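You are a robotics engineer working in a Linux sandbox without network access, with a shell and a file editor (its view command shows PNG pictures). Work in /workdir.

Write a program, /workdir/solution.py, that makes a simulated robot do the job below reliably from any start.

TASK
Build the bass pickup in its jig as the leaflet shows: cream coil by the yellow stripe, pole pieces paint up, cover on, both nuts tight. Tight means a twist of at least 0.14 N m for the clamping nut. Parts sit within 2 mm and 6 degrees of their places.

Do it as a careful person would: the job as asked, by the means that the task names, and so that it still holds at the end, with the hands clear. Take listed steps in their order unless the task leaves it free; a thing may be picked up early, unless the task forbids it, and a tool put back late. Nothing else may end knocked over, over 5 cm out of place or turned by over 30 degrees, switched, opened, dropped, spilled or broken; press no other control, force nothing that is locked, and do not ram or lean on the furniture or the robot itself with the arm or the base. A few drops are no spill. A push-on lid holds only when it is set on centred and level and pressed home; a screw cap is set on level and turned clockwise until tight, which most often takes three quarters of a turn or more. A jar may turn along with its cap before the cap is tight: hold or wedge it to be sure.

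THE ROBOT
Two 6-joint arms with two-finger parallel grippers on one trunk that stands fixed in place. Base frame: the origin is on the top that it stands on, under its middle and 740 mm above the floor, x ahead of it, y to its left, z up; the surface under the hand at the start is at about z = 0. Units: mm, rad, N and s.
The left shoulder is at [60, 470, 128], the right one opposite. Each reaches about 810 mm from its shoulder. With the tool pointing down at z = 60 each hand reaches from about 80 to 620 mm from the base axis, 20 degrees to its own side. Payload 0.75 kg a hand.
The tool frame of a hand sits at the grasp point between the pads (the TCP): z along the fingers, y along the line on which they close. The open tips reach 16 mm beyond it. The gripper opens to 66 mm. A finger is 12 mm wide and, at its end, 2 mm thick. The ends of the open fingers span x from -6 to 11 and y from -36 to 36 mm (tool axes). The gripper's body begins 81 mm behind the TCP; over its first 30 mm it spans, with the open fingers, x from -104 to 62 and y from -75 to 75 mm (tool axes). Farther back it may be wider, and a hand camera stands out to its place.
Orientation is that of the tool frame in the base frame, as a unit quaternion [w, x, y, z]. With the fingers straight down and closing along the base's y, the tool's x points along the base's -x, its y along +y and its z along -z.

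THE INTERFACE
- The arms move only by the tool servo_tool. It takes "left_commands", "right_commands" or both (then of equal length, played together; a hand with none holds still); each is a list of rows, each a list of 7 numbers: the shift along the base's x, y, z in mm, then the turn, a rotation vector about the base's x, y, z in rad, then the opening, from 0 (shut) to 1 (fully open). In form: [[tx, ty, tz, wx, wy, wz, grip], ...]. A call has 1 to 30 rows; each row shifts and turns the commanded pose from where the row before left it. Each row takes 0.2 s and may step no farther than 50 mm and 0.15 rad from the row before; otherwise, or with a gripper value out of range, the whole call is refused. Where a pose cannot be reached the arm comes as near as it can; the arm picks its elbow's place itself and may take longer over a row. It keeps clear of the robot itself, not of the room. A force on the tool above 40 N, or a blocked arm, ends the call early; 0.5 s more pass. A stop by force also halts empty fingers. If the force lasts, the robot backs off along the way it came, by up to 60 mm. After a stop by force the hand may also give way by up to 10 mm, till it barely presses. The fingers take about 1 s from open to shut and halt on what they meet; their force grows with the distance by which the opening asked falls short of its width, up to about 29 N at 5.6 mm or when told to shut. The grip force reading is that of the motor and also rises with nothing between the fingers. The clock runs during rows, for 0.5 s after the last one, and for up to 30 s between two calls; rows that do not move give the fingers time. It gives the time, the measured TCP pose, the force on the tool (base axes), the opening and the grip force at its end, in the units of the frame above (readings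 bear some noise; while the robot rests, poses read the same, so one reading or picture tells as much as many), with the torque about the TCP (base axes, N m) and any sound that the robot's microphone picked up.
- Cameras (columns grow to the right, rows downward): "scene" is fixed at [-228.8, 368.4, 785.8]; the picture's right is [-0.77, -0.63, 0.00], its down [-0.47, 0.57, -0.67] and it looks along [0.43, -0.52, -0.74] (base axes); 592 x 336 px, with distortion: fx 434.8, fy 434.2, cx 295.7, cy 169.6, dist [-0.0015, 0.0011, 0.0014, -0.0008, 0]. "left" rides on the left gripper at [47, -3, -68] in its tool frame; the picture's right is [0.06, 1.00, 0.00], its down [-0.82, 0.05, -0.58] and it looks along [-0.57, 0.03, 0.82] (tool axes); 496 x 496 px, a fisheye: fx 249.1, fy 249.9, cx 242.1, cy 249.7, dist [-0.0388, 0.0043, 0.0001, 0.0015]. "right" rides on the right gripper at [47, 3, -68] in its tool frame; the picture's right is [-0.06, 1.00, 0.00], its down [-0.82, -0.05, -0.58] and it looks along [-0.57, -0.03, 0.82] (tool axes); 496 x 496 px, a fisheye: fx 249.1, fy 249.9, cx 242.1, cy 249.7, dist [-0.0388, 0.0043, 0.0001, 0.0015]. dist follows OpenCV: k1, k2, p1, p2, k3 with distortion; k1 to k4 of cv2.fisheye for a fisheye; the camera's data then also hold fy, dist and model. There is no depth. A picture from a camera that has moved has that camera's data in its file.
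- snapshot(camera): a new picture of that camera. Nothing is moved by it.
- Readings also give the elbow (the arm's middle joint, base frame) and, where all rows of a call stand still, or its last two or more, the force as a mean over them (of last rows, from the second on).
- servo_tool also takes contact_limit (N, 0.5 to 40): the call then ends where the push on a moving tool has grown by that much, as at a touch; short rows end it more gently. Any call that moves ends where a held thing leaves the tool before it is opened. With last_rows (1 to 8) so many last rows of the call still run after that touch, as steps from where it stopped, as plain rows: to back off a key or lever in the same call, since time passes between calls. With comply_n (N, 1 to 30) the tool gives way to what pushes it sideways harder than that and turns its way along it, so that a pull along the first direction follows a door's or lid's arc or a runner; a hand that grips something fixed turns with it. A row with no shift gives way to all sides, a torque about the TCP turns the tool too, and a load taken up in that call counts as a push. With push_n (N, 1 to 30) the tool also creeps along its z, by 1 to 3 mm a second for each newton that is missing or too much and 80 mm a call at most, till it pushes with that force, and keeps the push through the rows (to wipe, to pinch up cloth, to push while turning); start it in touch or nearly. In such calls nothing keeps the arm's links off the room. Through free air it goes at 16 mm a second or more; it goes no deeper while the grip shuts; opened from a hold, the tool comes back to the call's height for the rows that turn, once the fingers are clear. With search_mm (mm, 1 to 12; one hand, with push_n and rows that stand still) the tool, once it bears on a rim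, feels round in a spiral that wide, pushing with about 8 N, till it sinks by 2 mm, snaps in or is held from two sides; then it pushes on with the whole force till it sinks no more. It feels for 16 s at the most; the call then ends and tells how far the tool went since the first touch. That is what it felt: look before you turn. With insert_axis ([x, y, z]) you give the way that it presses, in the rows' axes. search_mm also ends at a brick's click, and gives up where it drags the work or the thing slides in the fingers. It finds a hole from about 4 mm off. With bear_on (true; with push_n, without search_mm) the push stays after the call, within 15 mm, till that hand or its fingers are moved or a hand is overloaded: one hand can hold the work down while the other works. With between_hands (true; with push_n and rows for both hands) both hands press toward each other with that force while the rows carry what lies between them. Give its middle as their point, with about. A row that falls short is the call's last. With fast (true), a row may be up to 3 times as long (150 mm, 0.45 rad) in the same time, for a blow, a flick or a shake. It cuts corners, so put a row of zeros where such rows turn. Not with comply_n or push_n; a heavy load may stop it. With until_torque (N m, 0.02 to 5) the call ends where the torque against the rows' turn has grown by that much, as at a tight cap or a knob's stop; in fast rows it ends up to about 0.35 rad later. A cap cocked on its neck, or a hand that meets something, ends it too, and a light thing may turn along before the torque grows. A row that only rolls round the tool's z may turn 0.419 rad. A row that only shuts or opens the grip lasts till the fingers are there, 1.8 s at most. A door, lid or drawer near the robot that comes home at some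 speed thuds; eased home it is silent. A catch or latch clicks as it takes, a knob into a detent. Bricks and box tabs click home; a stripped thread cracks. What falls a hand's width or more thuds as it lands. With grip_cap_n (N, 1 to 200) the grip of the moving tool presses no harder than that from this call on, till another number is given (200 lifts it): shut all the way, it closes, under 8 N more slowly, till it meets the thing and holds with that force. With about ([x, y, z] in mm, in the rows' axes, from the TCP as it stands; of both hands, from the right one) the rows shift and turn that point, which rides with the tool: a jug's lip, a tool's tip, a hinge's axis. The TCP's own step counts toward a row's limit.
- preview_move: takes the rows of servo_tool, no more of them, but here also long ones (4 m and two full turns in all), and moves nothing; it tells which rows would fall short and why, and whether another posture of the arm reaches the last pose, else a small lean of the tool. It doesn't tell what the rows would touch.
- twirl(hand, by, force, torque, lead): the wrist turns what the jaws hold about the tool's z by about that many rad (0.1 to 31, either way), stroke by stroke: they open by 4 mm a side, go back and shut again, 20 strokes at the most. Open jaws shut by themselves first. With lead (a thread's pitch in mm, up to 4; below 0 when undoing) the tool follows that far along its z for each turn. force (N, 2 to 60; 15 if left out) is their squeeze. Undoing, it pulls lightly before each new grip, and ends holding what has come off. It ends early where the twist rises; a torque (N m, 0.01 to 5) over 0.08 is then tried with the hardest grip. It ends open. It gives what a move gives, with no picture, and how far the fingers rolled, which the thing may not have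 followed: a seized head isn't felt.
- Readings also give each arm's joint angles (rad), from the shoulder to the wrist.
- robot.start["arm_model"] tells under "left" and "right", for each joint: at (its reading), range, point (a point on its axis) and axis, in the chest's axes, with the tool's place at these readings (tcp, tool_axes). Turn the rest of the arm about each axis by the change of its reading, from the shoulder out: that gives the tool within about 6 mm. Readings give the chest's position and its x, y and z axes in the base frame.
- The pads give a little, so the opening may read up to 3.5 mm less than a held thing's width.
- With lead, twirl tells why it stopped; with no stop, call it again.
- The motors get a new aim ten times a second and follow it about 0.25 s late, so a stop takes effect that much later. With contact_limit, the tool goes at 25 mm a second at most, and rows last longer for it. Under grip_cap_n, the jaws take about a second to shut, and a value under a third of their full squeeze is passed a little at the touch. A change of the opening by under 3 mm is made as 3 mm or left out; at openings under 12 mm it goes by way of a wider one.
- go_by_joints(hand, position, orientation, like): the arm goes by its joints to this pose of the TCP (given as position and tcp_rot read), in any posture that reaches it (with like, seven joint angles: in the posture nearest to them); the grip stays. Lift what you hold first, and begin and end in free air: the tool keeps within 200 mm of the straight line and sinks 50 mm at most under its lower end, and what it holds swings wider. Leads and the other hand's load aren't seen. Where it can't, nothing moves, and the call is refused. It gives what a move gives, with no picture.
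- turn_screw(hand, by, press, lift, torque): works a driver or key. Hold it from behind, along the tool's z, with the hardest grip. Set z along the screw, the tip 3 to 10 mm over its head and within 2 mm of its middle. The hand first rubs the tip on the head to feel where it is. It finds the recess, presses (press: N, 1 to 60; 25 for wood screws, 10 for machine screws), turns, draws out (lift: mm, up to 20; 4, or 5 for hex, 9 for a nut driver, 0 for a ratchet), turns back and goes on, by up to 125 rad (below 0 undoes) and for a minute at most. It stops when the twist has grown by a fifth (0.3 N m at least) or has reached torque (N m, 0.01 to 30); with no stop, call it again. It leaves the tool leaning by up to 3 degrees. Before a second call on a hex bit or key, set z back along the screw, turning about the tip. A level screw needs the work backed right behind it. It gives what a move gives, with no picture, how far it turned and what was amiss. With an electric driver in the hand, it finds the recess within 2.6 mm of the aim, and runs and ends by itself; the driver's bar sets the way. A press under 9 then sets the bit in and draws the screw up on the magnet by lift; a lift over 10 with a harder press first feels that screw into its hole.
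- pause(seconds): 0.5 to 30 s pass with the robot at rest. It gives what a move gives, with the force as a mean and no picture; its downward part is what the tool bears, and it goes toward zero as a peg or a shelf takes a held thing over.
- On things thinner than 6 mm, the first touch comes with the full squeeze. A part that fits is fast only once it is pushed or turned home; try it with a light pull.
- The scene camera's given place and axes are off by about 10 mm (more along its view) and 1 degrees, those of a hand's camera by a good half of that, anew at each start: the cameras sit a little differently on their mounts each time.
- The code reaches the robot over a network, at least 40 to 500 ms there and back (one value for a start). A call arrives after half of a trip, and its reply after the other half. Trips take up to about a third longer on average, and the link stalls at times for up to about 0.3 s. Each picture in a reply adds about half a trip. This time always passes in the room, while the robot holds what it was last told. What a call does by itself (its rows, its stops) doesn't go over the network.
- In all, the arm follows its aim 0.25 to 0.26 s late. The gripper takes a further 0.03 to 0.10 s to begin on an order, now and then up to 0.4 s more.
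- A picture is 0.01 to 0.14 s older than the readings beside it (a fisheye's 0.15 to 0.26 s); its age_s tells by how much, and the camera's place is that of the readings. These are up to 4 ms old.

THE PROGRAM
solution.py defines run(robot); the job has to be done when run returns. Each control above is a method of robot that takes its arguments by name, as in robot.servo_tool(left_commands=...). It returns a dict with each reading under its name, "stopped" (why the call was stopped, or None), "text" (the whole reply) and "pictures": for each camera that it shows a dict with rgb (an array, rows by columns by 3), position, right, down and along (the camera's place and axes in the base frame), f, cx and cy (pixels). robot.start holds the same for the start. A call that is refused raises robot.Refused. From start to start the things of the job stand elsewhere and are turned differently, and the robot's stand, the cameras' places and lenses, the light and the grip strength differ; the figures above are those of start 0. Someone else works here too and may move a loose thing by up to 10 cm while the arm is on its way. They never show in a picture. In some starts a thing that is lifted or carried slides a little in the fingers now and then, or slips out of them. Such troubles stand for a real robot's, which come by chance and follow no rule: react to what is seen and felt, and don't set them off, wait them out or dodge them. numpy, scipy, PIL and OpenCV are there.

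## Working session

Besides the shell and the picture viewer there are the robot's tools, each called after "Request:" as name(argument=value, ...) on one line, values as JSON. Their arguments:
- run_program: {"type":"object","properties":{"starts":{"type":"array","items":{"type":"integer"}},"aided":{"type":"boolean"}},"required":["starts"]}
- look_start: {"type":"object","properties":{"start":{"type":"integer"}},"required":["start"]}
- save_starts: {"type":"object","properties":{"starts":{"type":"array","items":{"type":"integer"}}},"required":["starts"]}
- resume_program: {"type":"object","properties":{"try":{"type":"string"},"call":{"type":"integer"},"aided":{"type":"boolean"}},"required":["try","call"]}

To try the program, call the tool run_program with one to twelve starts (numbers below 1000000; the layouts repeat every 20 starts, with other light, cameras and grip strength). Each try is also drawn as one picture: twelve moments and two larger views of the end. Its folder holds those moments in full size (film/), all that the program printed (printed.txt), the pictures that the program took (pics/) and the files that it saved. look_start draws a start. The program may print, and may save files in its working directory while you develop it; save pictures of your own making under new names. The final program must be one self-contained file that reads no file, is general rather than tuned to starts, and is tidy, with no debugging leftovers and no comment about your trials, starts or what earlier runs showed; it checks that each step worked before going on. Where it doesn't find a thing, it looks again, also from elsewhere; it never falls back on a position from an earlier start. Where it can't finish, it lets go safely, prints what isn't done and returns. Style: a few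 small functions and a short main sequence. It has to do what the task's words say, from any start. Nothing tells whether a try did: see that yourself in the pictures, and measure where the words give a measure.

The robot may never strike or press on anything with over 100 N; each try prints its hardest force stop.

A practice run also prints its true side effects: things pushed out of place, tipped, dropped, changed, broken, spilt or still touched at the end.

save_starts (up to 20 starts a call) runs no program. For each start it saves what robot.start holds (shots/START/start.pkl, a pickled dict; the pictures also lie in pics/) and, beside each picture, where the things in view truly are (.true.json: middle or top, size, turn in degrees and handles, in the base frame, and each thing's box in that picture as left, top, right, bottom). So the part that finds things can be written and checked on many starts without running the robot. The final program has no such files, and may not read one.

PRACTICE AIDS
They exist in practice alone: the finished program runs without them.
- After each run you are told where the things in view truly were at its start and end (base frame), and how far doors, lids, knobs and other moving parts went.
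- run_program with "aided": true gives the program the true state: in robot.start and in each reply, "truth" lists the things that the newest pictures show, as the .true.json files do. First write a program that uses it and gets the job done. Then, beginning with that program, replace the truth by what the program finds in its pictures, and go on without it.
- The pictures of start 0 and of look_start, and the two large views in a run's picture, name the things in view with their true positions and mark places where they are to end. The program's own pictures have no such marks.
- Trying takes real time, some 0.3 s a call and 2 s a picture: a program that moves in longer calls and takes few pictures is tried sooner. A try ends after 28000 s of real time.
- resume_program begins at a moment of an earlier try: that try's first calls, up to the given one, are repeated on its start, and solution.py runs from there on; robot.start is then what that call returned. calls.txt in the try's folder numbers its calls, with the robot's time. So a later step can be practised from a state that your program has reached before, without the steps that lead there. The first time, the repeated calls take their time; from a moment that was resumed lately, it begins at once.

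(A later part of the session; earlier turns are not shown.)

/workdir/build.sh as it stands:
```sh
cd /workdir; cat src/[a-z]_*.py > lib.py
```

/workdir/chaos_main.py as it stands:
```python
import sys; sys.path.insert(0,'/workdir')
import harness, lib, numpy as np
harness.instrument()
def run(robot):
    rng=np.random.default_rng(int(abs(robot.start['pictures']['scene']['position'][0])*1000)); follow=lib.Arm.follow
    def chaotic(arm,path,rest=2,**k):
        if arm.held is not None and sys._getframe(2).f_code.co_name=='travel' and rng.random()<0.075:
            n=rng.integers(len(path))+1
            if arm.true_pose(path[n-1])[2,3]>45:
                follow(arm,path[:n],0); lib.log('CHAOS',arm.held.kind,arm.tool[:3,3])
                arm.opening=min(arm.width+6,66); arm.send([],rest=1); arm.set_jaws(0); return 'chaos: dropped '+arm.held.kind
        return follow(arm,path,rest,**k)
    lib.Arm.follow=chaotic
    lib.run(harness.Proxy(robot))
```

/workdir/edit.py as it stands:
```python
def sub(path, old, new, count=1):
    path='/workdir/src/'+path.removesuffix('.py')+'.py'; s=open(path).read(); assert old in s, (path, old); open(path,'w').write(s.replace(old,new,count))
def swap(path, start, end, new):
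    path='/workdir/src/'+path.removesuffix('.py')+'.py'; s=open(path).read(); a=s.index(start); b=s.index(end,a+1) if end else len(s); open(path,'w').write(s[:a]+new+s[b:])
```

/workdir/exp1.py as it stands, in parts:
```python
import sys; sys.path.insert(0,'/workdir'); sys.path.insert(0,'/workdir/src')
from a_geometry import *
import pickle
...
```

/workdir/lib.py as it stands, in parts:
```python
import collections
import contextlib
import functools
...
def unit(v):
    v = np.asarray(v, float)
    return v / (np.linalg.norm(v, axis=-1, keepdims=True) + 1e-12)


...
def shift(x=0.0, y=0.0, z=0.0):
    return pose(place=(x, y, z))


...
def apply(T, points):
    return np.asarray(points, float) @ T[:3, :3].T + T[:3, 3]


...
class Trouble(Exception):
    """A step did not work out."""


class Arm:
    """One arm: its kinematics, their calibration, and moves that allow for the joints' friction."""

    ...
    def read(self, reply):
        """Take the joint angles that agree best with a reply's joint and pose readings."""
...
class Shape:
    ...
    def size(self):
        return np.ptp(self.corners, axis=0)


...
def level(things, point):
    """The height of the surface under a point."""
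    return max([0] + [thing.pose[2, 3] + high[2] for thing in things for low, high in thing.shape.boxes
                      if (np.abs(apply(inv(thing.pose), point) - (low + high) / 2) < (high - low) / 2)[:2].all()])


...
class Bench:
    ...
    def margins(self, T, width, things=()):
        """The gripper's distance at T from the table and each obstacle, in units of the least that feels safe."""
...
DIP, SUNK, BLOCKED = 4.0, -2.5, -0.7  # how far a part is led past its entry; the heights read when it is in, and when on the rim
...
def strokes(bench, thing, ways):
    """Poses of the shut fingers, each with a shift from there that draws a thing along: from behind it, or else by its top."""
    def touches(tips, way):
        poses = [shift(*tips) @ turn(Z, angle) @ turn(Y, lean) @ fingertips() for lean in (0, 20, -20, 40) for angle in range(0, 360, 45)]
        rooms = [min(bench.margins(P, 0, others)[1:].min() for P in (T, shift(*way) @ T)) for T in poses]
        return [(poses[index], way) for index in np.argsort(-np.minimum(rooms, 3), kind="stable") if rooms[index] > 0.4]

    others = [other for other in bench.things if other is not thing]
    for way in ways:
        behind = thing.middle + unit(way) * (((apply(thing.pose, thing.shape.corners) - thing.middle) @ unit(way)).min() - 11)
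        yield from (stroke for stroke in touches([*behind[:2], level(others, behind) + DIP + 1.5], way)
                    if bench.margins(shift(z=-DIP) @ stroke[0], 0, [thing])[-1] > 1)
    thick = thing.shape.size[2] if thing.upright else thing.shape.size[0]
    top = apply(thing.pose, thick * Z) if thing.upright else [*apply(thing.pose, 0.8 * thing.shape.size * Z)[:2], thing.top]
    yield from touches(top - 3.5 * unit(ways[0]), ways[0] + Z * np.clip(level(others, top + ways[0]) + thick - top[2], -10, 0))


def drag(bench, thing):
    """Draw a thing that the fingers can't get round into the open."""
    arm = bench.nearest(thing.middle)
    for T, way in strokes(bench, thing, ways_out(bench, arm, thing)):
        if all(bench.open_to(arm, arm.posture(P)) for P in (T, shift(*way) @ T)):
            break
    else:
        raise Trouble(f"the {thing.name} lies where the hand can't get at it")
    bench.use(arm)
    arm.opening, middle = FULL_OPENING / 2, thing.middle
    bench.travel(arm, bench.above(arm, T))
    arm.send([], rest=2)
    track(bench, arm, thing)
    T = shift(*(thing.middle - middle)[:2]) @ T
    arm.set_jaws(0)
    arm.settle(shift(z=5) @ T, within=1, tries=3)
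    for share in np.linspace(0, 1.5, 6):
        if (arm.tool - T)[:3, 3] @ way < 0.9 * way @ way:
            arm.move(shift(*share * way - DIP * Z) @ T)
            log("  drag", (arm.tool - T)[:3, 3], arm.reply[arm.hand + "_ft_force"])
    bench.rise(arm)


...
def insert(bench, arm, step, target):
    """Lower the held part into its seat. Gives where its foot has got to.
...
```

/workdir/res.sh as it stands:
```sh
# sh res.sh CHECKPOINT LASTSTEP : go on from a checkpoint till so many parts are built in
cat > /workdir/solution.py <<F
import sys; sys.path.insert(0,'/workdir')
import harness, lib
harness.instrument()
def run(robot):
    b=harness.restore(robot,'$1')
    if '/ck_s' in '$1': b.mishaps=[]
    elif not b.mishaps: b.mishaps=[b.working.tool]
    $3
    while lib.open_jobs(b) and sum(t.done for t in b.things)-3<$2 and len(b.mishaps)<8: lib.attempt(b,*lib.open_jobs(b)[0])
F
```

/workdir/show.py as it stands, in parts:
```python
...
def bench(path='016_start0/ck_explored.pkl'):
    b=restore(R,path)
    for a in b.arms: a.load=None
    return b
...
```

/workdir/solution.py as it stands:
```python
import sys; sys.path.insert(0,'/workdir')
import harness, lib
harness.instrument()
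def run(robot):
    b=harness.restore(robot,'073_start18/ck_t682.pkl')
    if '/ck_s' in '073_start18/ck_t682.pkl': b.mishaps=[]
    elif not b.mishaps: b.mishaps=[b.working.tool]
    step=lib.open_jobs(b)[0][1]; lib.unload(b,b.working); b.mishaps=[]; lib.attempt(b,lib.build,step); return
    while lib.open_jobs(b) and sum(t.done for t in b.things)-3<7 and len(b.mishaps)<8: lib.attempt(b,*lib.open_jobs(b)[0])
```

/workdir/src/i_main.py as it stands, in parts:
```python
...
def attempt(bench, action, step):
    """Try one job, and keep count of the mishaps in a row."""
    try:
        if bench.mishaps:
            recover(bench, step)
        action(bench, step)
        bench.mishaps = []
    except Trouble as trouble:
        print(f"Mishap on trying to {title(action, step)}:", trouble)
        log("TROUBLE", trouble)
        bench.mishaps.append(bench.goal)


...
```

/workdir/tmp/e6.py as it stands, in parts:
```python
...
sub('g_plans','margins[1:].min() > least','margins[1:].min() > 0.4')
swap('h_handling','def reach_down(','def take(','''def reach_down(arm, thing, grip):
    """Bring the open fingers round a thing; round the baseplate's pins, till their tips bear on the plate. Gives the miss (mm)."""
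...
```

```bash
cd /workdir; grep -v "^ \[\|   round\|   flat" runs/086_start18/log.txt | cut -c1-120 | grep "TROUBLE\|FETCH\|STOP\|DRAG\|checkpoint\|drag\|track" | head -30; grep -c preview runs/086_start18/calls.txt
```

```text
DRAG blue [ -10.97 -357.15    4.5 ] [-0.09 -1.   -0.  ]
[3] track blue 0.78 62 [-0.   1.9  0.6  2.4 -0.   0. ]
  drag [-0.54  0.89  2.8 ] [-2.3, 1.5, 35.6]
  drag [-12.24   2.    -3.29] [5.7, -4.7, 4.3]
  drag [-24.91   2.95  -3.19] [5.8, -4.8, 1.9]
  drag [-36.8    3.7   -2.96] [6.3, -5.2, 1.9]
DRAG blue [   1.93 -359.27    4.32] [-0.12 -0.99 -0.  ]
TROUBLE the pole lies where the hand can't get at it
237
```

```bash
cd /workdir; cat > tmp/e.py <<'E'
import sys; sys.path.insert(0,'/workdir')
from edit import *
swap('h_handling','''    for way in ways:
        behind =''','def drag(bench, thing):','''    for way, gap in itertools.product(ways, (11, 4.5)):
        behind = thing.middle + unit(way) * (((apply(thing.pose, thing.shape.corners) - thing.middle) @ unit(way)).min() - gap)
        yield from (stroke for stroke in touches([*behind[:2], level(others, behind) + DIP + 3], way)
                    if bench.margins(shift(z=-DIP) @ stroke[0], 0, [thing])[-1] > 0.5)
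    if thing.upright:
        top = apply(thing.pose, thing.shape.size * Z)
        yield from touches(top, ways[0] + Z * np.clip(level(others, top + ways[0]) + thing.shape.size[2] - top[2], -10, 0))


''')
E
python tmp/e.py; sh build.sh; sh res.sh 073_start18/ck_t682.pkl 7 "step=lib.open_jobs(b)[0][1]; lib.unload(b,b.working); b.mishaps=[]; lib.attempt(b,lib.build,step); return"; grep -l "DRAG" runs/*/log.txt | tr '\n' ' '; grep -h "DRAG" runs/0[3-7][0-9]*/log.txt | grep -o "DRAG.*" | cut -c1-60 | head -30
```

```text
runs/053_start24/log.txt runs/056_start33/log.txt runs/065_start0/log.txt runs/065_start4/log.txt runs/065_start7/log.txt runs/066_start7/log.txt runs/068_start7/log.txt runs/073_start17/log.txt runs/079_start18/log.txt runs/080_start18/log.txt runs/081_start18/log.txt runs/083_start18/log.txt runs/084_start18/log.txt runs/085_start18/log.txt runs/086_start18/log.txt DRAG plate [256.81 180.93  10.63] [-0.34 -0.01  0.94]
DRAG plate [288.45   4.98   1.14] [-0.01 -0.    1.  ]
DRAG plate [197.85   7.24  11.15] [-0.36 -0.    0.93]
DRAG plate [176.09   1.62   1.08] [-0.01  0.    1.  ]
DRAG plate [343.   -55.38   0.42] [-0.02  0.    1.  ]
DRAG red [ 243.17 -243.1     4.96] [0.2  0.98 0.  ]
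DRAG plate [386.36   2.05   9.85] [0.32 0.   0.95]
DRAG plate [400.1    4.22   0.13] [ 0.01 -0.    1.  ]
DRAG plate [237.9    0.39   0.63] [-0.01 -0.    1.  ]
DRAG plate [230.14  -0.54   0.31] [-0.02 -0.    1.  ]
DRAG plate [386.38   1.94  10.07] [ 0.32 -0.    0.95]
DRAG plate [397.27   9.23   1.  ] [0. 0. 1.]
DRAG plate [401.69  13.24   1.  ] [0. 0. 1.]
DRAG plate [402.99  14.28   1.  ] [0. 0. 1.]
DRAG plate [246.18   2.06   9.67] [-0.33 -0.01  0.94]
DRAG plate [235.64   0.73   1.  ] [0. 0. 1.]
DRAG plate [230.64  -0.21   1.  ] [0. 0. 1.]
DRAG plate [336.38   0.53  32.34] [0.56 0.   0.83]
DRAG plate [205.   -49.37  15.  ] [0. 0. 1.]
DRAG blue [  -9.58 -356.21    4.55] [-0.21 -0.98  0.  ]
```

Request:
resume_program(try="073_start18", call=682)

```text
start 18: the program ran to its end; ended at 1681 s after 231 calls; force stops 0; side effects: none; picture: runs/087_start18/film.png
truly, at the start (base frame, mm): pickup baseplate middle [83.0, 235.0, 18.0], turned -90.0 degrees; pickup coil middle [208.0, 132.0, 6.0], turned 140.0 degrees; pole piece middle [-7.0, -145.0, 10.0], turned 33.0 degrees; pole piece middle [72.0, -250.0, 14.0], turned -90.0 degrees; pole piece middle [57.0, -140.0, 10.0], turned -86.0 degrees; pole piece middle [275.0, -179.0, 10.0], turned -154.0 degrees; pickup coil middle [170.0, 357.0, 6.0], turned 95.0 degrees; pole piece middle [104.0, -145.0, 5.0], turned -169.0 degrees; pole piece middle [-4.0, -344.0, 10.0], turned -124.0 degrees; pole piece middle [-68.0, -267.0, 10.0], turned -85.0 degrees; pickup cover middle [341.0, 244.0, 10.0], turned -135.0 degrees; clamping nut middle [275.0, -132.0, 11.0], turned 50.0 degrees; clamping nut middle [217.0, -267.0, 11.0], turned 177.0 degrees; leaflet middle [440.0, -74.0, 133.0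], turned -96.0 degrees
truly, at the end (base frame, mm): pickup baseplate middle [113.0, 0.0, 32.0], turned -90.0 degrees; pickup coil middle [96.0, 0.0, 36.0], turned 90.0 degrees; pole piece middle [-7.0, -145.0, 10.0], turned 33.0 degrees; pole piece middle [72.0, -250.0, 14.0], turned -90.0 degrees; pole piece middle [57.0, -140.0, 10.0], turned -86.0 degrees; pole piece middle [275.0, -179.0, 10.0], turned -154.0 degrees; pickup coil middle [129.0, 1.0, 36.0], turned -90.0 degrees; pole piece middle [-9.0, -358.0, 5.0], turned 170.0 degrees; pickup cover middle [341.0, 244.0, 10.0], turned -135.0 degrees; clamping nut middle [275.0, -132.0, 11.0], turned 50.0 degrees; clamping nut middle [217.0, -267.0, 11.0], turned 177.0 degrees; leaflet middle [440.0, -74.0, 133.0], turned -96.0 degrees
Mishap on trying to fit a blue pole: the pole lies where the hand can't get at it
```

```bash
cd /workdir; grep -v "^ \[\|   round\|   flat" runs/087_start18/log.txt | cut -c1-120 | grep "TROUBLE\|FETCH\|STOP\|DRAG\|checkpoint\|drag\|track" | head -30; grep -c preview runs/087_start18/calls.txt
```

```text
DRAG blue [ -10.85 -357.13    4.58] [-0.13 -0.99  0.  ]
TROUBLE the pole lies where the hand can't get at it
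213
```

```bash
cd /workdir; grep -v "^ \[\|   round\|   flat" runs/073_start17/log.txt | cut -c1-140 | grep "TROUBLE\|FETCH\|STOP\|DRAG\|checkpoint\|CHAOS" | head -14;  grep -v "^ \[\|   round\|   flat" runs/065_start4/log.txt | cut -c1-140 | grep "TROUBLE\|FETCH\|STOP\|DRAG\|checkpoint\|CHAOS" | grep -B4 -A4 DRAG
```

```text
checkpoint explored call 86
FETCH plate left 3.2 [233.66 188.    15.  ] [0. 0. 1.] to [266.69 -46.55  28.  ] lean 15
CHAOS plate [210.07 -46.23  73.42]
TROUBLE chaos: dropped plate
checkpoint t107 call 107
FETCH plate right 45.2 [203.57 -47.28  18.82] [0.08 0.01 1.  ] to [266.69 -46.55  28.  ] lean 5
CHAOS plate [208.44 -83.22  79.26]
TROUBLE chaos: dropped plate
checkpoint t167 call 167
DRAG plate [205.   -49.37  15.  ] [0. 0. 1.]
FETCH plate right 42.3 [170.19 -29.36   6.81] [-0.25  0.05  0.97] to [266.69 -46.55  28.  ] lean 15
CHAOS plate [ 262.87 -161.96   79.15]
TROUBLE chaos: dropped plate
checkpoint t248 call 248
FETCH red right 11.5 [ 241.61 -258.93    9.97] [-0.  0.  1.] to [297.87  25.45  30.  ] lean 10
CHAOS red [ 239.75 -254.15   50.63]
TROUBLE chaos: dropped red
checkpoint t450 call 450
DRAG red [ 243.17 -243.1     4.96] [0.2  0.98 0.  ]
FETCH red right 67.1 [ 239.07 -241.74    5.15] [0.2  0.98 0.  ] to [ 138.66 -115.      4.55] lean 20
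FETCH red right 49.4 [ 129.8  -118.61    4.  ] [-0.86 -0.51 -0.  ] to [ 220.   -200.      4.55] lean 0
FETCH red right 28.9 [ 210.02 -198.04    4.54] [-1.   -0.02  0.  ] to [130.   0.   0.] lean 50
FETCH red left 6.0 [129.76   1.41  10.  ] [0. 0. 1.] to [297.87  25.45  30.  ] lean 0
```

```bash
cd /workdir; sh res.sh 073_start17/ck_t167.pkl 1
```

```text
(no output)
```

Request:
resume_program(try="073_start17", call=167)

```text
start 17: the program ran to its end; ended at 564 s after 142 calls; force stops 0; side effects: none; picture: runs/088_start17/film.png
truly, at the start (base frame, mm): pickup baseplate middle [233.0, 185.0, 18.0], turned -90.0 degrees; pickup coil middle [318.0, 106.0, 6.0], turned -90.0 degrees; pole piece middle [159.0, -153.0, 10.0], turned 87.0 degrees; pole piece middle [84.0, -276.0, 10.0], turned -96.0 degrees; pole piece middle [185.0, -67.0, 10.0], turned -26.0 degrees; pole piece middle [167.0, -343.0, 10.0], turned -109.0 degrees; pickup coil middle [173.0, 350.0, 6.0], turned -43.0 degrees; pole piece middle [138.0, -217.0, 10.0], turned -44.0 degrees; pole piece middle [222.0, -330.0, 14.0], turned -90.0 degrees; pole piece middle [201.0, -173.0, 10.0], turned -146.0 degrees; pole piece middle [43.0, -207.0, 10.0], turned 61.0 degrees; pickup cover middle [411.0, 109.0, 10.0], turned 92.0 degrees; clamping nut middle [292.0, -167.0, 11.0], turned 29.0 degrees; clamping nut middle [354.0, -315.0, 11.0], turned 74.0 degrees; leaflet middle [595.0, -57.0, 133.0], turned -97.0 degrees
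truly, at the end (base frame, mm): pickup baseplate middle [263.0, -50.0, 32.0], turned 90.0 degrees; pickup coil middle [318.0, 106.0, 6.0], turned -90.0 degrees; pole piece middle [159.0, -153.0, 10.0], turned 87.0 degrees; pole piece middle [84.0, -276.0, 10.0], turned -96.0 degrees; pole piece middle [183.0, -67.0, 10.0], turned -24.0 degrees; pole piece middle [167.0, -343.0, 10.0], turned -109.0 degrees; pickup coil middle [173.0, 350.0, 6.0], turned -43.0 degrees; pole piece middle [138.0, -217.0, 10.0], turned -44.0 degrees; pole piece middle [222.0, -330.0, 14.0], turned -90.0 degrees; pole piece middle [201.0, -173.0, 10.0], turned -146.0 degrees; pole piece middle [43.0, -207.0, 10.0], turned 61.0 degrees; pickup cover middle [411.0, 109.0, 10.0], turned 92.0 degrees; clamping nut middle [292.0, -167.0, 11.0], turned 29.0 degrees; clamping nut middle [354.0, -315.0, 11.0], turned 74.0 degrees; leaflet middle [595.0, -57.0, 133.0], turned -97.0 degrees
```

```bash
cd /workdir; grep -v "^ \[\|   round\|   flat" runs/088_start17/log.txt | cut -c1-120 | grep "TROUBLE\|FETCH\|STOP\|DRAG\|checkpoint\|drag\|track" | head -30; sh res.sh 065_start4/ck_t450.pkl 8;  grep -v "^ \[\|   round\|   flat" runs/065_start4/log.txt | grep checkpoint | tr '\n' ' ' | cut -c1-600
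```

```text
checkpoint t167 call 167
DRAG plate [204.8  -49.49  15.  ] [0. 0. 1.]
[11] track plate 0.76 119 [-0.7  0.7  3.6 -0.1  0.1  0. ]
  drag [-0.03  0.29 -5.38] [1.6, 1.4, 4.1]
  drag [-10.74   4.63  -2.26] [5.5, 11.3, -1.7]
  drag [-21.05   9.26  -2.8 ] [2.8, 3.4, 3.2]
  drag [-32.64  13.64  -3.34] [-0.5, -1.7, 0.5]
  drag [-44.08  17.37  -4.8 ] [-4.0, -10.1, -0.2]
FETCH plate right 46.0 [204.83 -49.01  19.08] [0.08 0.01 1.  ] to [266.69 -46.55  28.  ] lean 5
[20] track plate 0.93 143 [ 0.1 -0.1  0.  -0.1 -0.6 -0.1]
[21] track plate 0.86 124 [-0.4  0.4  0.   0.3 -0.4  0. ]
checkpoint s0 call 309
checkpoint explored call 86 checkpoint s0 call 125 checkpoint s1 call 154 checkpoint s2 call 184 [45] checkpoint s3 call 219 [51] checkpoint s4 call 245 [57] checkpoint s5 call 275 [63] checkpoint s6 call 302 [69] checkpoint s7 call 335 checkpoint t352 call 352 [84] checkpoint s8 call 408 [90] checkpoint s9 call 436 checkpoint t450 call 450 [134] checkpoint s10 call 665 checkpoint s11 call 696 checkpoint s12 call 827 checkpoint t896 call 896 checkpoint t940 call 940 checkpoint s13 call 960 
```

```bash
cd /workdir; cat > tmp/e.py <<'E'
import sys; sys.path.insert(0,'/workdir')
from edit import *
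sub('h_handling','level(others, behind) + DIP + 3], way)','level(others, behind) + DIP + thing.shape.size.min() / 4], way)')
sub('b_arm','''    """A step did not work out."""
''','''    """A step did not work out."""


SETBACKS = Trouble, ValueError  # the latter comes from a fit that has broken down
''')
s=open('/workdir/src/i_main.py').read().replace('except Trouble as','except SETBACKS as'); open('/workdir/src/i_main.py','w').write(s)
sub('a_geometry','import collections\n','''"""Build the bass pickup in its jig: baseplate, coils, pole pieces, cover, and two tight nuts.

The hand cameras find the jig and the parts by fitting their shapes to the pictures, and the same pictures calibrate the arms.
Each part is taken, stood up first if need be, measured in the fingers, led into its seat and checked there.
Lengths are in mm, and a pose is a 4 x 4 matrix in the base frame unless it is said to be in another.
"""
import collections
''')
E
python tmp/e.py; sh build.sh; cp chaos_main.py solution.py
```

```text
(no output)
```

Request:
run_program(starts=[20,21,22,23,24,25,26,27,28,33,35,38])

```text
start 20: the program ran to its end; ended at 1807 s after 1215 calls; force stops 0; side effects: none; picture: runs/089_start20/film.png
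truly, at the start (base frame, mm): pickup baseplate middle [233.0, 185.0, 18.0], turned -90.0 degrees; pickup coil middle [416.0, 22.0, 6.0], turned 140.0 degrees; pole piece middle [73.0, -230.0, 10.0], turned -43.0 degrees; pole piece middle [144.0, -315.0, 10.0], turned 14.0 degrees; pole piece middle [153.0, -176.0, 10.0], turned 116.0 degrees; pole piece middle [191.0, -347.0, 10.0], turned -127.0 degrees; pickup coil middle [317.0, 140.0, 6.0], turned 90.0 degrees; pole piece middle [173.0, -229.0, 10.0], turned 5.0 degrees; pole piece middle [222.0, -330.0, 14.0], turned -90.0 degrees; pole piece middle [205.0, -193.0, 10.0], turned 113.0 degrees; pole piece middle [114.0, -221.0, 10.0], turned 143.0 degrees; pickup cover middle [426.0, 152.0, 10.0], turned -117.0 degrees; clamping nut middle [379.0, -98.0, 11.0], turned -174.0 degrees; clamping nut middle [330.0, -231.0, 11.0], turned 122.0 degrees; leaflet middle [602.0, -106.0, 133.0], turned -90.0 degrees
truly, at the end (base frame, mm): pickup baseplate middle [263.0, -49.0, 32.0], turned -90.0 degrees; pickup coil middle [246.0, -50.0, 36.0], turned 90.0 degrees; pole piece middle [246.0, -59.0, 40.0], turned -15.0 degrees; pole piece middle [246.0, -40.0, 40.0], turned 45.0 degrees; pole piece middle [246.0, -78.0, 40.0], turned 105.0 degrees; pole piece middle [246.0, -21.0, 40.0], turned 135.0 degrees; pickup coil middle [279.0, -50.0, 36.0], turned -90.0 degrees; pole piece middle [279.0, -59.0, 40.0], turned 45.0 degrees; pole piece middle [279.0, -21.0, 40.0], turned -45.0 degrees; pole piece middle [279.0, -78.0, 40.0], turned 105.0 degrees; pole piece middle [279.0, -40.0, 40.0], turned -165.0 degrees; pickup cover middle [263.0, -51.0, 40.0], turned -90.0 degrees; clamping nut middle [263.0, 13.0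, 48.0], turned 95.0 degrees; clamping nut middle [263.0, -113.0, 48.0], turned 144.0 degrees

start 21: the program ran to its end; ended at 3897 s after 2080 calls; force stops 0; side effects: none; picture: runs/089_start21/film.png
truly, at the start (base frame, mm): pickup baseplate middle [233.0, 185.0, 18.0], turned -90.0 degrees; pickup coil middle [315.0, 151.0, 6.0], turned 119.0 degrees; pole piece middle [125.0, -104.0, 10.0], turned -19.0 degrees; pole piece middle [76.0, -249.0, 10.0], turned 90.0 degrees; pole piece middle [109.0, -248.0, 10.0], turned 130.0 degrees; pole piece middle [254.0, -330.0, 14.0], turned -90.0 degrees; pickup coil middle [252.0, 338.0, 6.0], turned 152.0 degrees; pole piece middle [82.0, -173.0, 10.0], turned 87.0 degrees; pole piece middle [222.0, -330.0, 14.0], turned -90.0 degrees; pole piece middle [416.0, -167.0, 10.0], turned -14.0 degrees; pole piece middle [172.0, -212.0, 10.0], turned 78.0 degrees; pickup cover middle [402.0, 151.0, 10.0], turned -81.0 degrees; clamping nut middle [381.0, -65.0, 11.0], turned 66.0 degrees; clamping nut middle [314.0, -234.0, 11.0], turned -64.0 degrees; leaflet middle [590.0, 4.0, 133.0], turned -97.0 degrees
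truly, at the end (base frame, mm): pickup baseplate middle [263.0, -49.0, 32.0], turned -90.0 degrees; pickup coil middle [246.0, -50.0, 36.0], turned -90.0 degrees; pole piece middle [246.0, -41.0, 40.0], turned -165.0 degrees; pole piece middle [247.0, -60.0, 40.0], turned 15.0 degrees; pole piece middle [246.0, -79.0, 40.0], turned 105.0 degrees; pole piece middle [246.0, -22.0, 40.0], turned 105.0 degrees; pickup coil middle [279.0, -50.0, 36.0], turned -90.0 degrees; pole piece middle [279.0, -60.0, 40.0], turned 135.0 degrees; pole piece middle [279.0, -22.0, 40.0], turned -15.0 degrees; pole piece middle [279.0, -41.0, 40.0], turned -15.0 degrees; pole piece middle [279.0, -79.0, 40.0], turned 75.0 degrees; pickup cover middle [263.0, -51.0, 40.0], turned -90.0 degrees; clamping nut middle [263.0, -113.0, 48.0], turned -28.0 degrees; clamping nut middle [263.0, 13.0, 48.0], turned -31.0 degrees
Mishap on trying to fit a plate: chaos: dropped plate
Mishap on trying to fit a plate: the plate is no longer where it was
Mishap on trying to fit a red pole: chaos: dropped red
Mishap on trying to fit a red pole: chaos: dropped red
Mishap on trying to fit a red pole: chaos: dropped red
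Mishap on trying to fit a nut: chaos: dropped nut

start 22: the program ran to its end; ended at 3165 s after 2134 calls; force stops 0; side effects: none; picture: runs/089_start22/film.png
truly, at the start (base frame, mm): pickup baseplate middle [133.0, 235.0, 18.0], turned -90.0 degrees; pickup coil middle [199.0, 164.0, 6.0], turned 75.0 degrees; pole piece middle [52.0, -145.0, 10.0], turned 166.0 degrees; pole piece middle [64.0, -103.0, 10.0], turned -132.0 degrees; pole piece middle [190.0, -291.0, 10.0], turned 159.0 degrees; pickup coil middle [371.0, 310.0, 6.0], turned -79.0 degrees; pole piece middle [101.0, -330.0, 10.0], turned -108.0 degrees; pole piece middle [277.0, -50.0, 10.0], turned 15.0 degrees; pickup cover middle [293.0, 170.0, 10.0], turned -63.0 degrees; clamping nut middle [337.0, -83.0, 11.0], turned 99.0 degrees; clamping nut middle [364.0, -287.0, 11.0], turned -49.0 degrees; leaflet middle [487.0, 4.0, 133.0], turned -87.0 degrees
truly, at the end (base frame, mm): pickup baseplate middle [163.0, 0.0, 32.0], turned -90.0 degrees; pickup coil middle [146.0, 0.0, 36.0], turned 90.0 degrees; pole piece middle [146.0, 9.0, 40.0], turned -31.0 degrees; pole piece middle [146.0, -29.0, 40.0], turned 175.0 degrees; pole piece middle [146.0, -10.0, 40.0], turned -155.0 degrees; pole piece middle [146.0, 28.0, 40.0], turned 135.0 degrees; pickup coil middle [179.0, 0.0, 36.0], turned 90.0 degrees; pole piece middle [179.0, 9.0, 40.0], turned 73.0 degrees; pole piece middle [179.0, 28.0, 40.0], turned 79.0 degrees; pole piece middle [179.0, -29.0, 40.0], turned 25.0 degrees; pole piece middle [179.0, -10.0, 40.0], turned -109.0 degrees; pickup cover middle [163.0, -1.0, 40.0], turned -90.0 degrees; clamping nut middle [163.0, 63.0, 48.0], turned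 115.0 degrees; clamping nut middle [163.0, -63.0, 48.0], turned -50.0 degrees
Mishap on trying to fit a cream coil: chaos: dropped cream
Mishap on trying to fit a black coil: stopped in row 13 (left hand): the held thing left the tool; the commanded pose is now the measured one
Mishap on trying to fit a black coil: chaos: dropped black
Mishap on trying to fit a red pole: chaos: dropped red
Mishap on trying to fit a nut: chaos: dropped nut
Mishap on trying to fit a nut: chaos: dropped nut
Mishap on trying to fit a nut: stopped in row 5 (right hand): the held thing left the tool; the commanded pose is now the measured one
Mishap on trying to fit a nut: chaos: dropped nut

start 23: the program ran to its end; ended at 3610 s after 2173 calls; force stops 0; side effects: none; picture: runs/089_start23/film.png
truly, at the start (base frame, mm): pickup baseplate middle [83.0, 185.0, 18.0], turned -90.0 degrees; pickup coil middle [259.0, -26.0, 6.0], turned 172.0 degrees; pole piece middle [-58.0, -236.0, 10.0], turned -107.0 degrees; pole piece middle [130.0, -327.0, 10.0], turned 170.0 degrees; pole piece middle [252.0, -236.0, 10.0], turned -160.0 degrees; pole piece middle [206.0, -301.0, 10.0], turned 89.0 degrees; pickup coil middle [190.0, 282.0, 6.0], turned -95.0 degrees; pole piece middle [72.0, -270.0, 14.0], turned -90.0 degrees; pole piece middle [172.0, -371.0, 10.0], turned 43.0 degrees; pole piece middle [149.0, -288.0, 10.0], turned 139.0 degrees; pole piece middle [-9.0, -360.0, 10.0], turned -142.0 degrees; pickup cover middle [238.0, 104.0, 10.0], turned -96.0 degrees; clamping nut middle [183.0, -215.0, 11.0], turned -65.0 degrees; clamping nut middle [295.0, -272.0, 11.0], turned -86.0 degrees; leaflet middle [437.0, -117.0, 133.0], turned -89.0 degrees
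truly, at the end (base frame, mm): pickup baseplate middle [113.0, -49.0, 32.0], turned -90.0 degrees; pickup coil middle [96.0, -50.0, 36.0], turned -90.0 degrees; pole piece middle [96.0, -22.0, 40.0], turned 15.0 degrees; pole piece middle [96.0, -41.0, 40.0], turned 135.0 degrees; pole piece middle [96.0, -79.0, 40.0], turned -105.0 degrees; pole piece middle [96.0, -60.0, 40.0], turned 45.0 degrees; pickup coil middle [129.0, -50.0, 36.0], turned -90.0 degrees; pole piece middle [129.0, -22.0, 40.0], turned -75.0 degrees; pole piece middle [128.0, -60.0, 40.0], turned 105.0 degrees; pole piece middle [129.0, -79.0, 40.0], turned 165.0 degrees; pole piece middle [129.0, -41.0, 40.0], turned 135.0 degrees; pickup cover middle [113.0, -51.0, 40.0], turned -90.0 degrees; clamping nut middle [113.0, -113.0, 48.0], turned -160.0 degrees; clamping nut middle [113.0, 13.0, 48.0], turned -138.0 degrees; leaflet middle [437.0, -117.0, 133.0], turned -89.0 degrees
Mishap on trying to fit a black coil: chaos: dropped black
Mishap on trying to fit a blue pole: no blue part is in sight
Mishap on trying to fit a red pole: chaos: dropped red
Mishap on trying to fit a nut: chaos: dropped nut

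start 24: the program ran to its end; ended at 2959 s after 1618 calls; force stops 0; side effects: none; picture: runs/089_start24/film.png
truly, at the start (base frame, mm): pickup baseplate middle [283.0, 235.0, 18.0], turned -90.0 degrees; pickup coil middle [353.0, 139.0, 6.0], turned 3.0 degrees; pole piece middle [173.0, -217.0, 10.0], turned 56.0 degrees; pole piece middle [161.0, -257.0, 10.0], turned -20.0 degrees; pole piece middle [245.0, -256.0, 10.0], turned 78.0 degrees; pole piece middle [304.0, -280.0, 14.0], turned -90.0 degrees; pickup coil middle [374.0, 355.0, 6.0], turned -120.0 degrees; pole piece middle [327.0, -144.0, 10.0], turned -153.0 degrees; pole piece middle [187.0, -182.0, 10.0], turned -105.0 degrees; pole piece middle [213.0, -101.0, 10.0], turned -8.0 degrees; pole piece middle [304.0, -250.0, 14.0], turned -90.0 degrees; pickup cover middle [476.0, 210.0, 10.0], turned -97.0 degrees; clamping nut middle [467.0, -148.0, 11.0], turned -49.0 degrees; clamping nut middle [392.0, -337.0, 11.0], turned -81.0 degrees; leaflet middle [633.0, -102.0, 133.0], turned -97.0 degrees
truly, at the end (base frame, mm): pickup baseplate middle [313.0, 0.0, 32.0], turned -90.0 degrees; pickup coil middle [297.0, 0.0, 36.0], turned -90.0 degrees; pole piece middle [297.0, -29.0, 40.0], turned 59.0 degrees; pole piece middle [297.0, -10.0, 40.0], turned 152.0 degrees; pole piece middle [297.0, 28.0, 40.0], turned -155.0 degrees; pole piece middle [297.0, 9.0, 40.0], turned 162.0 degrees; pickup coil middle [330.0, 0.0, 36.0], turned -90.0 degrees; pole piece middle [330.0, -29.0, 40.0], turned 108.0 degrees; pole piece middle [330.0, 28.0, 40.0], turned 179.0 degrees; pole piece middle [330.0, -10.0, 40.0], turned 149.0 degrees; pole piece middle [330.0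, 9.0, 40.0], turned 165.0 degrees; pickup cover middle [313.0, -1.0, 40.0], turned -90.0 degrees; clamping nut middle [313.0, 63.0, 48.0], turned 145.0 degrees; clamping nut middle [313.0, -63.0, 48.0], turned -66.0 degrees
Mishap on trying to fit a cream coil: chaos: dropped cream
Mishap on trying to fit a blue pole: chaos: dropped blue
Mishap on trying to fit a blue pole: chaos: dropped blue
Mishap on trying to fit a blue pole: the fingers did not get down round the pole
Mishap on trying to fit a blue pole: the fingers did not get down round the pole
Mishap on trying to fit a red pole: chaos: dropped red

start 25: the program ran to its end; ended at 2292 s after 1511 calls; force stops 0; side effects: none; picture: runs/089_start25/film.png
truly, at the start (base frame, mm): pickup baseplate middle [133.0, 185.0, 18.0], turned -90.0 degrees; pickup coil middle [205.0, 159.0, 6.0], turned -94.0 degrees; pole piece middle [17.0, -177.0, 10.0], turned -53.0 degrees; pole piece middle [143.0, -191.0, 10.0], turned 70.0 degrees; pole piece middle [-31.0, -200.0, 10.0], turned -80.0 degrees; pickup coil middle [149.0, 324.0, 6.0], turned -25.0 degrees; pole piece middle [43.0, -129.0, 10.0], turned 0.0 degrees; pole piece middle [61.0, -239.0, 10.0], turned 71.0 degrees; pole piece middle [203.0, -241.0, 10.0], turned 143.0 degrees; pickup cover middle [323.0, 186.0, 10.0], turned -121.0 degrees; clamping nut middle [233.0, -141.0, 11.0], turned 89.0 degrees; clamping nut middle [219.0, -199.0, 11.0], turned 130.0 degrees; leaflet middle [421.0, -170.0, 133.0], turned -81.0 degrees
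truly, at the end (base frame, mm): pickup baseplate middle [163.0, -50.0, 32.0], turned -90.0 degrees; pole piece middle [146.0, -79.0, 40.0], turned 86.0 degrees; pole piece middle [179.0, -41.0, 40.0], turned 79.0 degrees; pole piece middle [179.0, -60.0, 40.0], turned -95.0 degrees; pole piece middle [179.0, -22.0, 40.0], turned -45.0 degrees; pole piece middle [179.0, -79.0, 40.0], turned 155.0 degrees; pickup cover middle [163.0, -51.0, 40.0], turned -90.0 degrees; clamping nut middle [163.0, -113.0, 48.0], turned -81.0 degrees; clamping nut middle [163.0, 13.0, 48.0], turned -155.0 degrees; leaflet middle [421.0, -170.0, 133.0], turned -81.0 degrees
Mishap on trying to fit a plate: chaos: dropped plate
Mishap on trying to fit a black coil: chaos: dropped black
Mishap on trying to fit a blue pole: chaos: dropped blue
Mishap on trying to fit a nut: chaos: dropped nut
Mishap on trying to fit a nut: the nut is no longer where it was

start 26: the program ran to its end; ended at 2843 s after 1625 calls; force stops 0; side effects: none; picture: runs/089_start26/film.png
truly, at the start (base frame, mm): pickup baseplate middle [233.0, 185.0, 18.0], turned -90.0 degrees; pickup coil middle [280.0, 81.0, 6.0], turned 173.0 degrees; pole piece middle [297.0, -226.0, 5.0], turned 93.0 degrees; pole piece middle [108.0, -327.0, 10.0], turned -88.0 degrees; pole piece middle [166.0, -201.0, 10.0], turned -10.0 degrees; pole piece middle [222.0, -300.0, 14.0], turned 134.0 degrees; pickup coil middle [268.0, 339.0, 6.0], turned 155.0 degrees; pole piece middle [346.0, -77.0, 10.0], turned -162.0 degrees; pole piece middle [77.0, -249.0, 10.0], turned -102.0 degrees; pole piece middle [180.0, -158.0, 10.0], turned 106.0 degrees; pole piece middle [254.0, -300.0, 14.0],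 turned -90.0 degrees; pickup cover middle [376.0, 272.0, 10.0], turned 79.0 degrees; clamping nut middle [433.0, -166.0, 15.0], turned -109.0 degrees; clamping nut middle [403.0, -268.0, 11.0], turned -140.0 degrees; leaflet middle [590.0, -115.0, 133.0], turned -81.0 degrees
truly, at the end (base frame, mm): pickup baseplate middle [263.0, -50.0, 32.0], turned -90.0 degrees; pickup coil middle [246.0, -50.0, 36.0], turned -90.0 degrees; pole piece middle [246.0, -22.0, 40.0], turned 45.0 degrees; pole piece middle [246.0, -41.0, 40.0], turned 125.0 degrees; pole piece middle [246.0, -79.0, 40.0], turned -18.0 degrees; pole piece middle [246.0, -60.0, 40.0], turned -161.0 degrees; pickup coil middle [279.0, -50.0, 36.0], turned -90.0 degrees; pole piece middle [279.0, -60.0, 40.0], turned -102.0 degrees; pole piece middle [279.0, -41.0, 40.0], turned -76.0 degrees; pole piece middle [279.0, -79.0, 40.0], turned 102.0 degrees; pole piece middle [279.0, -22.0, 40.0], turned -28.0 degrees; pickup cover middle [263.0, -51.0, 40.0], turned 90.0 degrees; clamping nut middle [263.0, -113.0, 48.0], turned 151.0 degrees; clamping nut middle [263.0, 13.0, 48.0], turned -66.0 degrees
Mishap on trying to fit a black coil: chaos: dropped black
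Mishap on trying to fit a black coil: chaos: dropped black
Mishap on trying to fit a nut: chaos: dropped nut
Mishap on trying to fit a nut: chaos: dropped nut

start 27: the program ran to its end; ended at 3700 s after 1833 calls; force stops 0; side effects: none; picture: runs/089_start27/film.png
truly, at the start (base frame, mm): pickup baseplate middle [283.0, 235.0, 18.0], turned -90.0 degrees; pickup coil middle [381.0, 165.0, 6.0], turned 162.0 degrees; pole piece middle [362.0, -178.0, 10.0], turned -61.0 degrees; pole piece middle [272.0, -250.0, 14.0], turned -90.0 degrees; pole piece middle [304.0, -220.0, 14.0], turned -90.0 degrees; pole piece middle [365.0, -352.0, 10.0], turned -14.0 degrees; pickup coil middle [436.0, 353.0, 6.0], turned 170.0 degrees; pole piece middle [342.0, -125.0, 10.0], turned -4.0 degrees; pole piece middle [272.0, -280.0, 14.0], turned -90.0 degrees; pole piece middle [304.0, -190.0, 14.0], turned -90.0 degrees; pole piece middle [304.0, -250.0, 14.0], turned -90.0 degrees; pickup cover middle [487.0, 208.0, 10.0], turned -94.0 degrees; clamping nut middle [395.0, -126.0, 11.0], turned 42.0 degrees; clamping nut middle [462.0, -223.0, 11.0], turned -155.0 degrees; leaflet middle [649.0, -71.0, 133.0], turned -87.0 degrees
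truly, at the end (base frame, mm): pickup baseplate middle [313.0, 0.0, 32.0], turned -90.0 degrees; pickup coil middle [296.0, 0.0, 36.0], turned -90.0 degrees; pole piece middle [296.0, -10.0, 40.0], turned -3.0 degrees; pole piece middle [296.0, 9.0, 40.0], turned 161.0 degrees; pole piece middle [296.0, 28.0, 40.0], turned 152.0 degrees; pole piece middle [296.0, -29.0, 40.0], turned -35.0 degrees; pickup coil middle [329.0, 0.0, 36.0], turned 90.0 degrees; pole piece middle [329.0, -29.0, 40.0], turned -109.0 degrees; pole piece middle [329.0, -10.0, 40.0], turned 165.0 degrees; pole piece middle [329.0, 9.0, 40.0], turned 161.0 degrees; pole piece middle [330.0, 28.0, 40.0], turned 167.0 degrees; pickup cover middle [313.0, -1.0, 40.0], turned -90.0 degrees; clamping nut middle [313.0, -63.0, 48.0], turned 126.0 degrees; clamping nut middle [313.0, 63.0, 48.0], turned 105.0 degrees
Mishap on trying to fit a cream coil: chaos: dropped cream
Mishap on trying to fit a black coil: chaos: dropped black
Mishap on trying to fit a cover: the cover is no longer where it was
Mishap on trying to fit a cover: chaos: dropped cover
Mishap on trying to fit a nut: chaos: dropped nut
Mishap on trying to fit a nut: stopped in row 1 (right hand): the held thing left the tool; the commanded pose is now the measured one
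Mishap on trying to fit a nut: chaos: dropped nut
Mishap on trying to fit a nut: chaos: dropped nut
Mishap on trying to fit a nut: chaos: dropped nut

start 28: the program ran to its end; ended at 3321 s after 2099 calls; force stops 0; side effects: none; picture: runs/089_start28/film.png
truly, at the start (base frame, mm): pickup baseplate middle [283.0, 235.0, 18.0], turned -90.0 degrees; pickup coil middle [417.0, 2.0, 6.0], turned 115.0 degrees; pole piece middle [272.0, -190.0, 14.0], turned -90.0 degrees; pole piece middle [139.0, -233.0, 10.0], turned -138.0 degrees; pole piece middle [365.0, -195.0, 10.0], turned -155.0 degrees; pole piece middle [337.0, -353.0, 10.0], turned 80.0 degrees; pickup coil middle [386.0, 213.0, 6.0], turned -5.0 degrees; pole piece middle [76.0, -216.0, 10.0], turned -82.0 degrees; pole piece middle [221.0, -213.0, 10.0], turned -144.0 degrees; pole piece middle [412.0, -106.0, 10.0], turned 156.0 degrees; pole piece middle [182.0, -230.0, 10.0], turned 100.0 degrees; pickup cover middle [497.0, 197.0, 10.0], turned 87.0 degrees; clamping nut middle [337.0, -148.0, 11.0], turned -106.0 degrees; clamping nut middle [386.0, -347.0, 11.0], turned -157.0 degrees; leaflet middle [619.0, -108.0, 133.0], turned -90.0 degrees
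truly, at the end (base frame, mm): pickup baseplate middle [313.0, 0.0, 32.0], turned -90.0 degrees; pole piece middle [296.0, 28.0, 40.0], turned 150.0 degrees; pole piece middle [296.0, 9.0, 40.0], turned 102.0 degrees; pole piece middle [296.0, -10.0, 40.0], turned -104.0 degrees; pole piece middle [296.0, -29.0, 40.0], turned 13.0 degrees; pickup coil middle [329.0, 0.0, 36.0], turned 90.0 degrees; pole piece middle [329.0, 9.0, 40.0], turned 155.0 degrees; pole piece middle [329.0, -29.0, 40.0], turned 117.0 degrees; pole piece middle [329.0, 28.0, 40.0], turned 138.0 degrees; pole piece middle [329.0, -10.0, 40.0], turned -15.0 degrees; pickup cover middle [313.0, -1.0, 40.0], turned 90.0 degrees; clamping nut middle [313.0, -63.0, 48.0], turned -141.0 degrees; clamping nut middle [313.0, 63.0, 48.0], turned 120.0 degrees
Mishap on trying to fit a plate: chaos: dropped plate
Mishap on trying to fit a black coil: the coil is no longer where it was
Mishap on trying to fit a cover: chaos: dropped cover
Mishap on trying to fit a nut: stopped in row 5 (right hand): the held thing left the tool; the commanded pose is now the measured one
Mishap on trying to fit a nut: chaos: dropped nut
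Mishap on trying to fit a nut: chaos: dropped nut
Mishap on trying to fit a nut: chaos: dropped nut

start 33: the program ran to its end; ended at 3721 s after 2408 calls; force stops 0; side effects: none; picture: runs/089_start33/film.png
truly, at the start (base frame, mm): pickup baseplate middle [183.0, 235.0, 18.0], turned -90.0 degrees; pickup coil middle [390.0, 66.0, 6.0], turned 93.0 degrees; pole piece middle [6.0, -75.0, 10.0], turned -115.0 degrees; pole piece middle [139.0, -332.0, 10.0], turned 70.0 degrees; pole piece middle [126.0, -151.0, 10.0], turned 142.0 degrees; pole piece middle [263.0, -301.0, 10.0], turned -73.0 degrees; pickup coil middle [280.0, 338.0, 6.0], turned -108.0 degrees; pole piece middle [-2.0, -248.0, 10.0], turned 15.0 degrees; pole piece middle [234.0, -422.0, 10.0], turned -104.0 degrees; pole piece middle [204.0, -190.0, 14.0], turned -90.0 degrees; pole piece middle [31.0, -183.0, 10.0], turned -94.0 degrees; pickup cover middle [358.0, 225.0, 10.0], turned -86.0 degrees; clamping nut middle [231.0, -155.0, 11.0], turned -161.0 degrees; clamping nut middle [381.0, -170.0, 11.0], turned 134.0 degrees; leaflet middle [553.0, -35.0, 133.0], turned -95.0 degrees
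truly, at the end (base frame, mm): pickup baseplate middle [213.0, 1.0, 32.0], turned -90.0 degrees; pickup coil middle [196.0, 0.0, 36.0], turned 90.0 degrees; pole piece middle [196.0, 10.0, 40.0], turned 165.0 degrees; pole piece middle [196.0, 29.0, 40.0], turned 75.0 degrees; pole piece middle [196.0, -9.0, 40.0], turned -165.0 degrees; pole piece middle [196.0, -28.0, 40.0], turned -45.0 degrees; pole piece middle [229.0, -9.0, 40.0], turned 45.0 degrees; pole piece middle [229.0, 29.0, 40.0], turned 165.0 degrees; pole piece middle [230.0, 10.0, 40.0], turned -45.0 degrees; pole piece middle [229.0, -28.0, 40.0], turned -106.0 degrees; pickup cover middle [213.0, -1.0, 40.0], turned -90.0 degrees; clamping nut middle [213.0, 63.0, 48.0], turned 77.0 degrees; clamping nut middle [213.0, -63.0, 48.0], turned -165.0 degrees
Mishap on trying to fit a plate: chaos: dropped plate
Mishap on trying to fit a cream coil: stopped in row 4 (left hand): the held thing left the tool; the commanded pose is now the measured one
Mishap on trying to fit a red pole: chaos: dropped red
Mishap on trying to fit a red pole: the pole does not sit in its place
Mishap on trying to fit a red pole: chaos: dropped red
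Mishap on trying to fit a nut: chaos: dropped nut
Mishap on trying to fit a nut: chaos: dropped nut
Mishap on trying to fit a nut: chaos: dropped nut
Mishap on trying to fit a nut: stopped in row 5 (right hand): the held thing left the tool; the commanded pose is now the measured one
Mishap on trying to fit a nut: chaos: dropped nut
Mishap on trying to fit a nut: chaos: dropped nut
Mishap on trying to fit a nut: chaos: dropped nut

start 35: the program ran to its end; ended at 3167 s after 1802 calls; force stops 0; side effects: none; picture: runs/089_start35/film.png
truly, at the start (base frame, mm): pickup baseplate middle [133.0, 235.0, 18.0], turned -90.0 degrees; pickup coil middle [325.0, 18.0, 6.0], turned -156.0 degrees; pole piece middle [180.0, -239.0, 10.0], turned -40.0 degrees; pole piece middle [106.0, -132.0, 10.0], turned -35.0 degrees; pole piece middle [73.0, -97.0, 10.0], turned 93.0 degrees; pole piece middle [154.0, -280.0, 14.0], turned -90.0 degrees; pickup coil middle [224.0, 252.0, 6.0], turned 65.0 degrees; pole piece middle [-18.0, -213.0, 10.0], turned 29.0 degrees; pole piece middle [202.0, -365.0, 10.0], turned -145.0 degrees; pole piece middle [96.0, -238.0, 10.0], turned 146.0 degrees; pole piece middle [47.0, -283.0, 10.0], turned 171.0 degrees; pickup cover middle [321.0, 248.0, 10.0], turned -70.0 degrees; clamping nut middle [295.0, -65.0, 11.0], turned 29.0 degrees; clamping nut middle [293.0, -212.0, 11.0], turned 169.0 degrees; leaflet middle [516.0, -78.0, 133.0], turned -88.0 degrees
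truly, at the end (base frame, mm): pickup baseplate middle [163.0, 1.0, 32.0], turned -90.0 degrees; pickup coil middle [146.0, 0.0, 36.0], turned -90.0 degrees; pole piece middle [147.0, 28.0, 40.0], turned -105.0 degrees; pole piece middle [146.0, -28.0, 40.0], turned -16.0 degrees; pole piece middle [146.0, 9.0, 40.0], turned -135.0 degrees; pole piece middle [146.0, -10.0, 40.0], turned -45.0 degrees; pickup coil middle [179.0, 0.0, 36.0], turned 90.0 degrees; pole piece middle [179.0, -28.0, 40.0], turned 15.0 degrees; pole piece middle [179.0, 10.0, 40.0], turned 75.0 degrees; pole piece middle [179.0, 29.0, 40.0], turned -135.0 degrees; pole piece middle [179.0, -9.0, 40.0], turned -165.0 degrees; pickup cover middle [162.0, -1.0, 40.0], turned 90.0 degrees; clamping nut middle [163.0, 63.0, 48.0], turned -144.0 degrees; clamping nut middle [163.0, -63.0, 48.0], turned 169.0 degrees; leaflet middle [516.0, -78.0, 133.0], turned -88.0 degrees
Mishap on trying to fit a plate: chaos: dropped plate
Mishap on trying to fit a cover: chaos: dropped cover
Mishap on trying to fit a nut: chaos: dropped nut
Mishap on trying to fit a nut: chaos: dropped nut

start 38: the program ran to its end; ended at 3251 s after 2147 calls; force stops 0; side effects: none; picture: runs/089_start38/film.png
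truly, at the start (base frame, mm): pickup baseplate middle [83.0, 235.0, 18.0], turned -90.0 degrees; pickup coil middle [208.0, 132.0, 6.0], turned 140.0 degrees; pole piece middle [-7.0, -145.0, 10.0], turned 33.0 degrees; pole piece middle [72.0, -250.0, 14.0], turned -90.0 degrees; pole piece middle [57.0, -140.0, 10.0], turned -86.0 degrees; pole piece middle [275.0, -179.0, 10.0], turned -154.0 degrees; pickup coil middle [170.0, 357.0, 6.0], turned 95.0 degrees; pole piece middle [104.0, -145.0, 5.0], turned -169.0 degrees; pole piece middle [-4.0, -344.0, 10.0], turned -124.0 degrees; pole piece middle [30.0, -127.0, 10.0], turned -89.0 degrees; pole piece middle [-68.0, -267.0, 10.0], turned -85.0 degrees; pickup cover middle [341.0, 244.0, 10.0], turned -135.0 degrees; clamping nut middle [275.0, -132.0, 11.0], turned 50.0 degrees; clamping nut middle [217.0, -267.0, 11.0], turned 177.0 degrees; leaflet middle [440.0, -74.0, 133.0], turned -96.0 degrees
truly, at the end (base frame, mm): pickup baseplate middle [113.0, 0.0, 32.0], turned -90.0 degrees; pole piece middle [96.0, 9.0, 40.0], turned 41.0 degrees; pole piece middle [96.0, 28.0, 40.0], turned -161.0 degrees; pole piece middle [96.0, -29.0, 40.0], turned -175.0 degrees; pole piece middle [96.0, -10.0, 40.0], turned 120.0 degrees; pole piece middle [129.0, 9.0, 40.0], turned 165.0 degrees; pole piece middle [129.0, -29.0, 40.0], turned 148.0 degrees; pole piece middle [129.0, 28.0, 40.0], turned 105.0 degrees; pole piece middle [129.0, -10.0, 40.0], turned -75.0 degrees; pickup cover middle [112.0, -1.0, 40.0], turned 90.0 degrees; clamping nut middle [113.0, 63.0, 48.0], turned -101.0 degrees; clamping nut middle [113.0, -63.0, 48.0], turned -51.0 degrees; leaflet middle [440.0, -74.0, 133.0], turned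 -96.0 degrees
Mishap on trying to fit a cream coil: chaos: dropped cream
Mishap on trying to fit a blue pole: chaos: dropped blue
Mishap on trying to fit a red pole: chaos: dropped red
Mishap on trying to fit a nut: chaos: dropped nut
Mishap on trying to fit a nut: chaos: dropped nut
Mishap on trying to fit a nut: chaos: dropped nut
```

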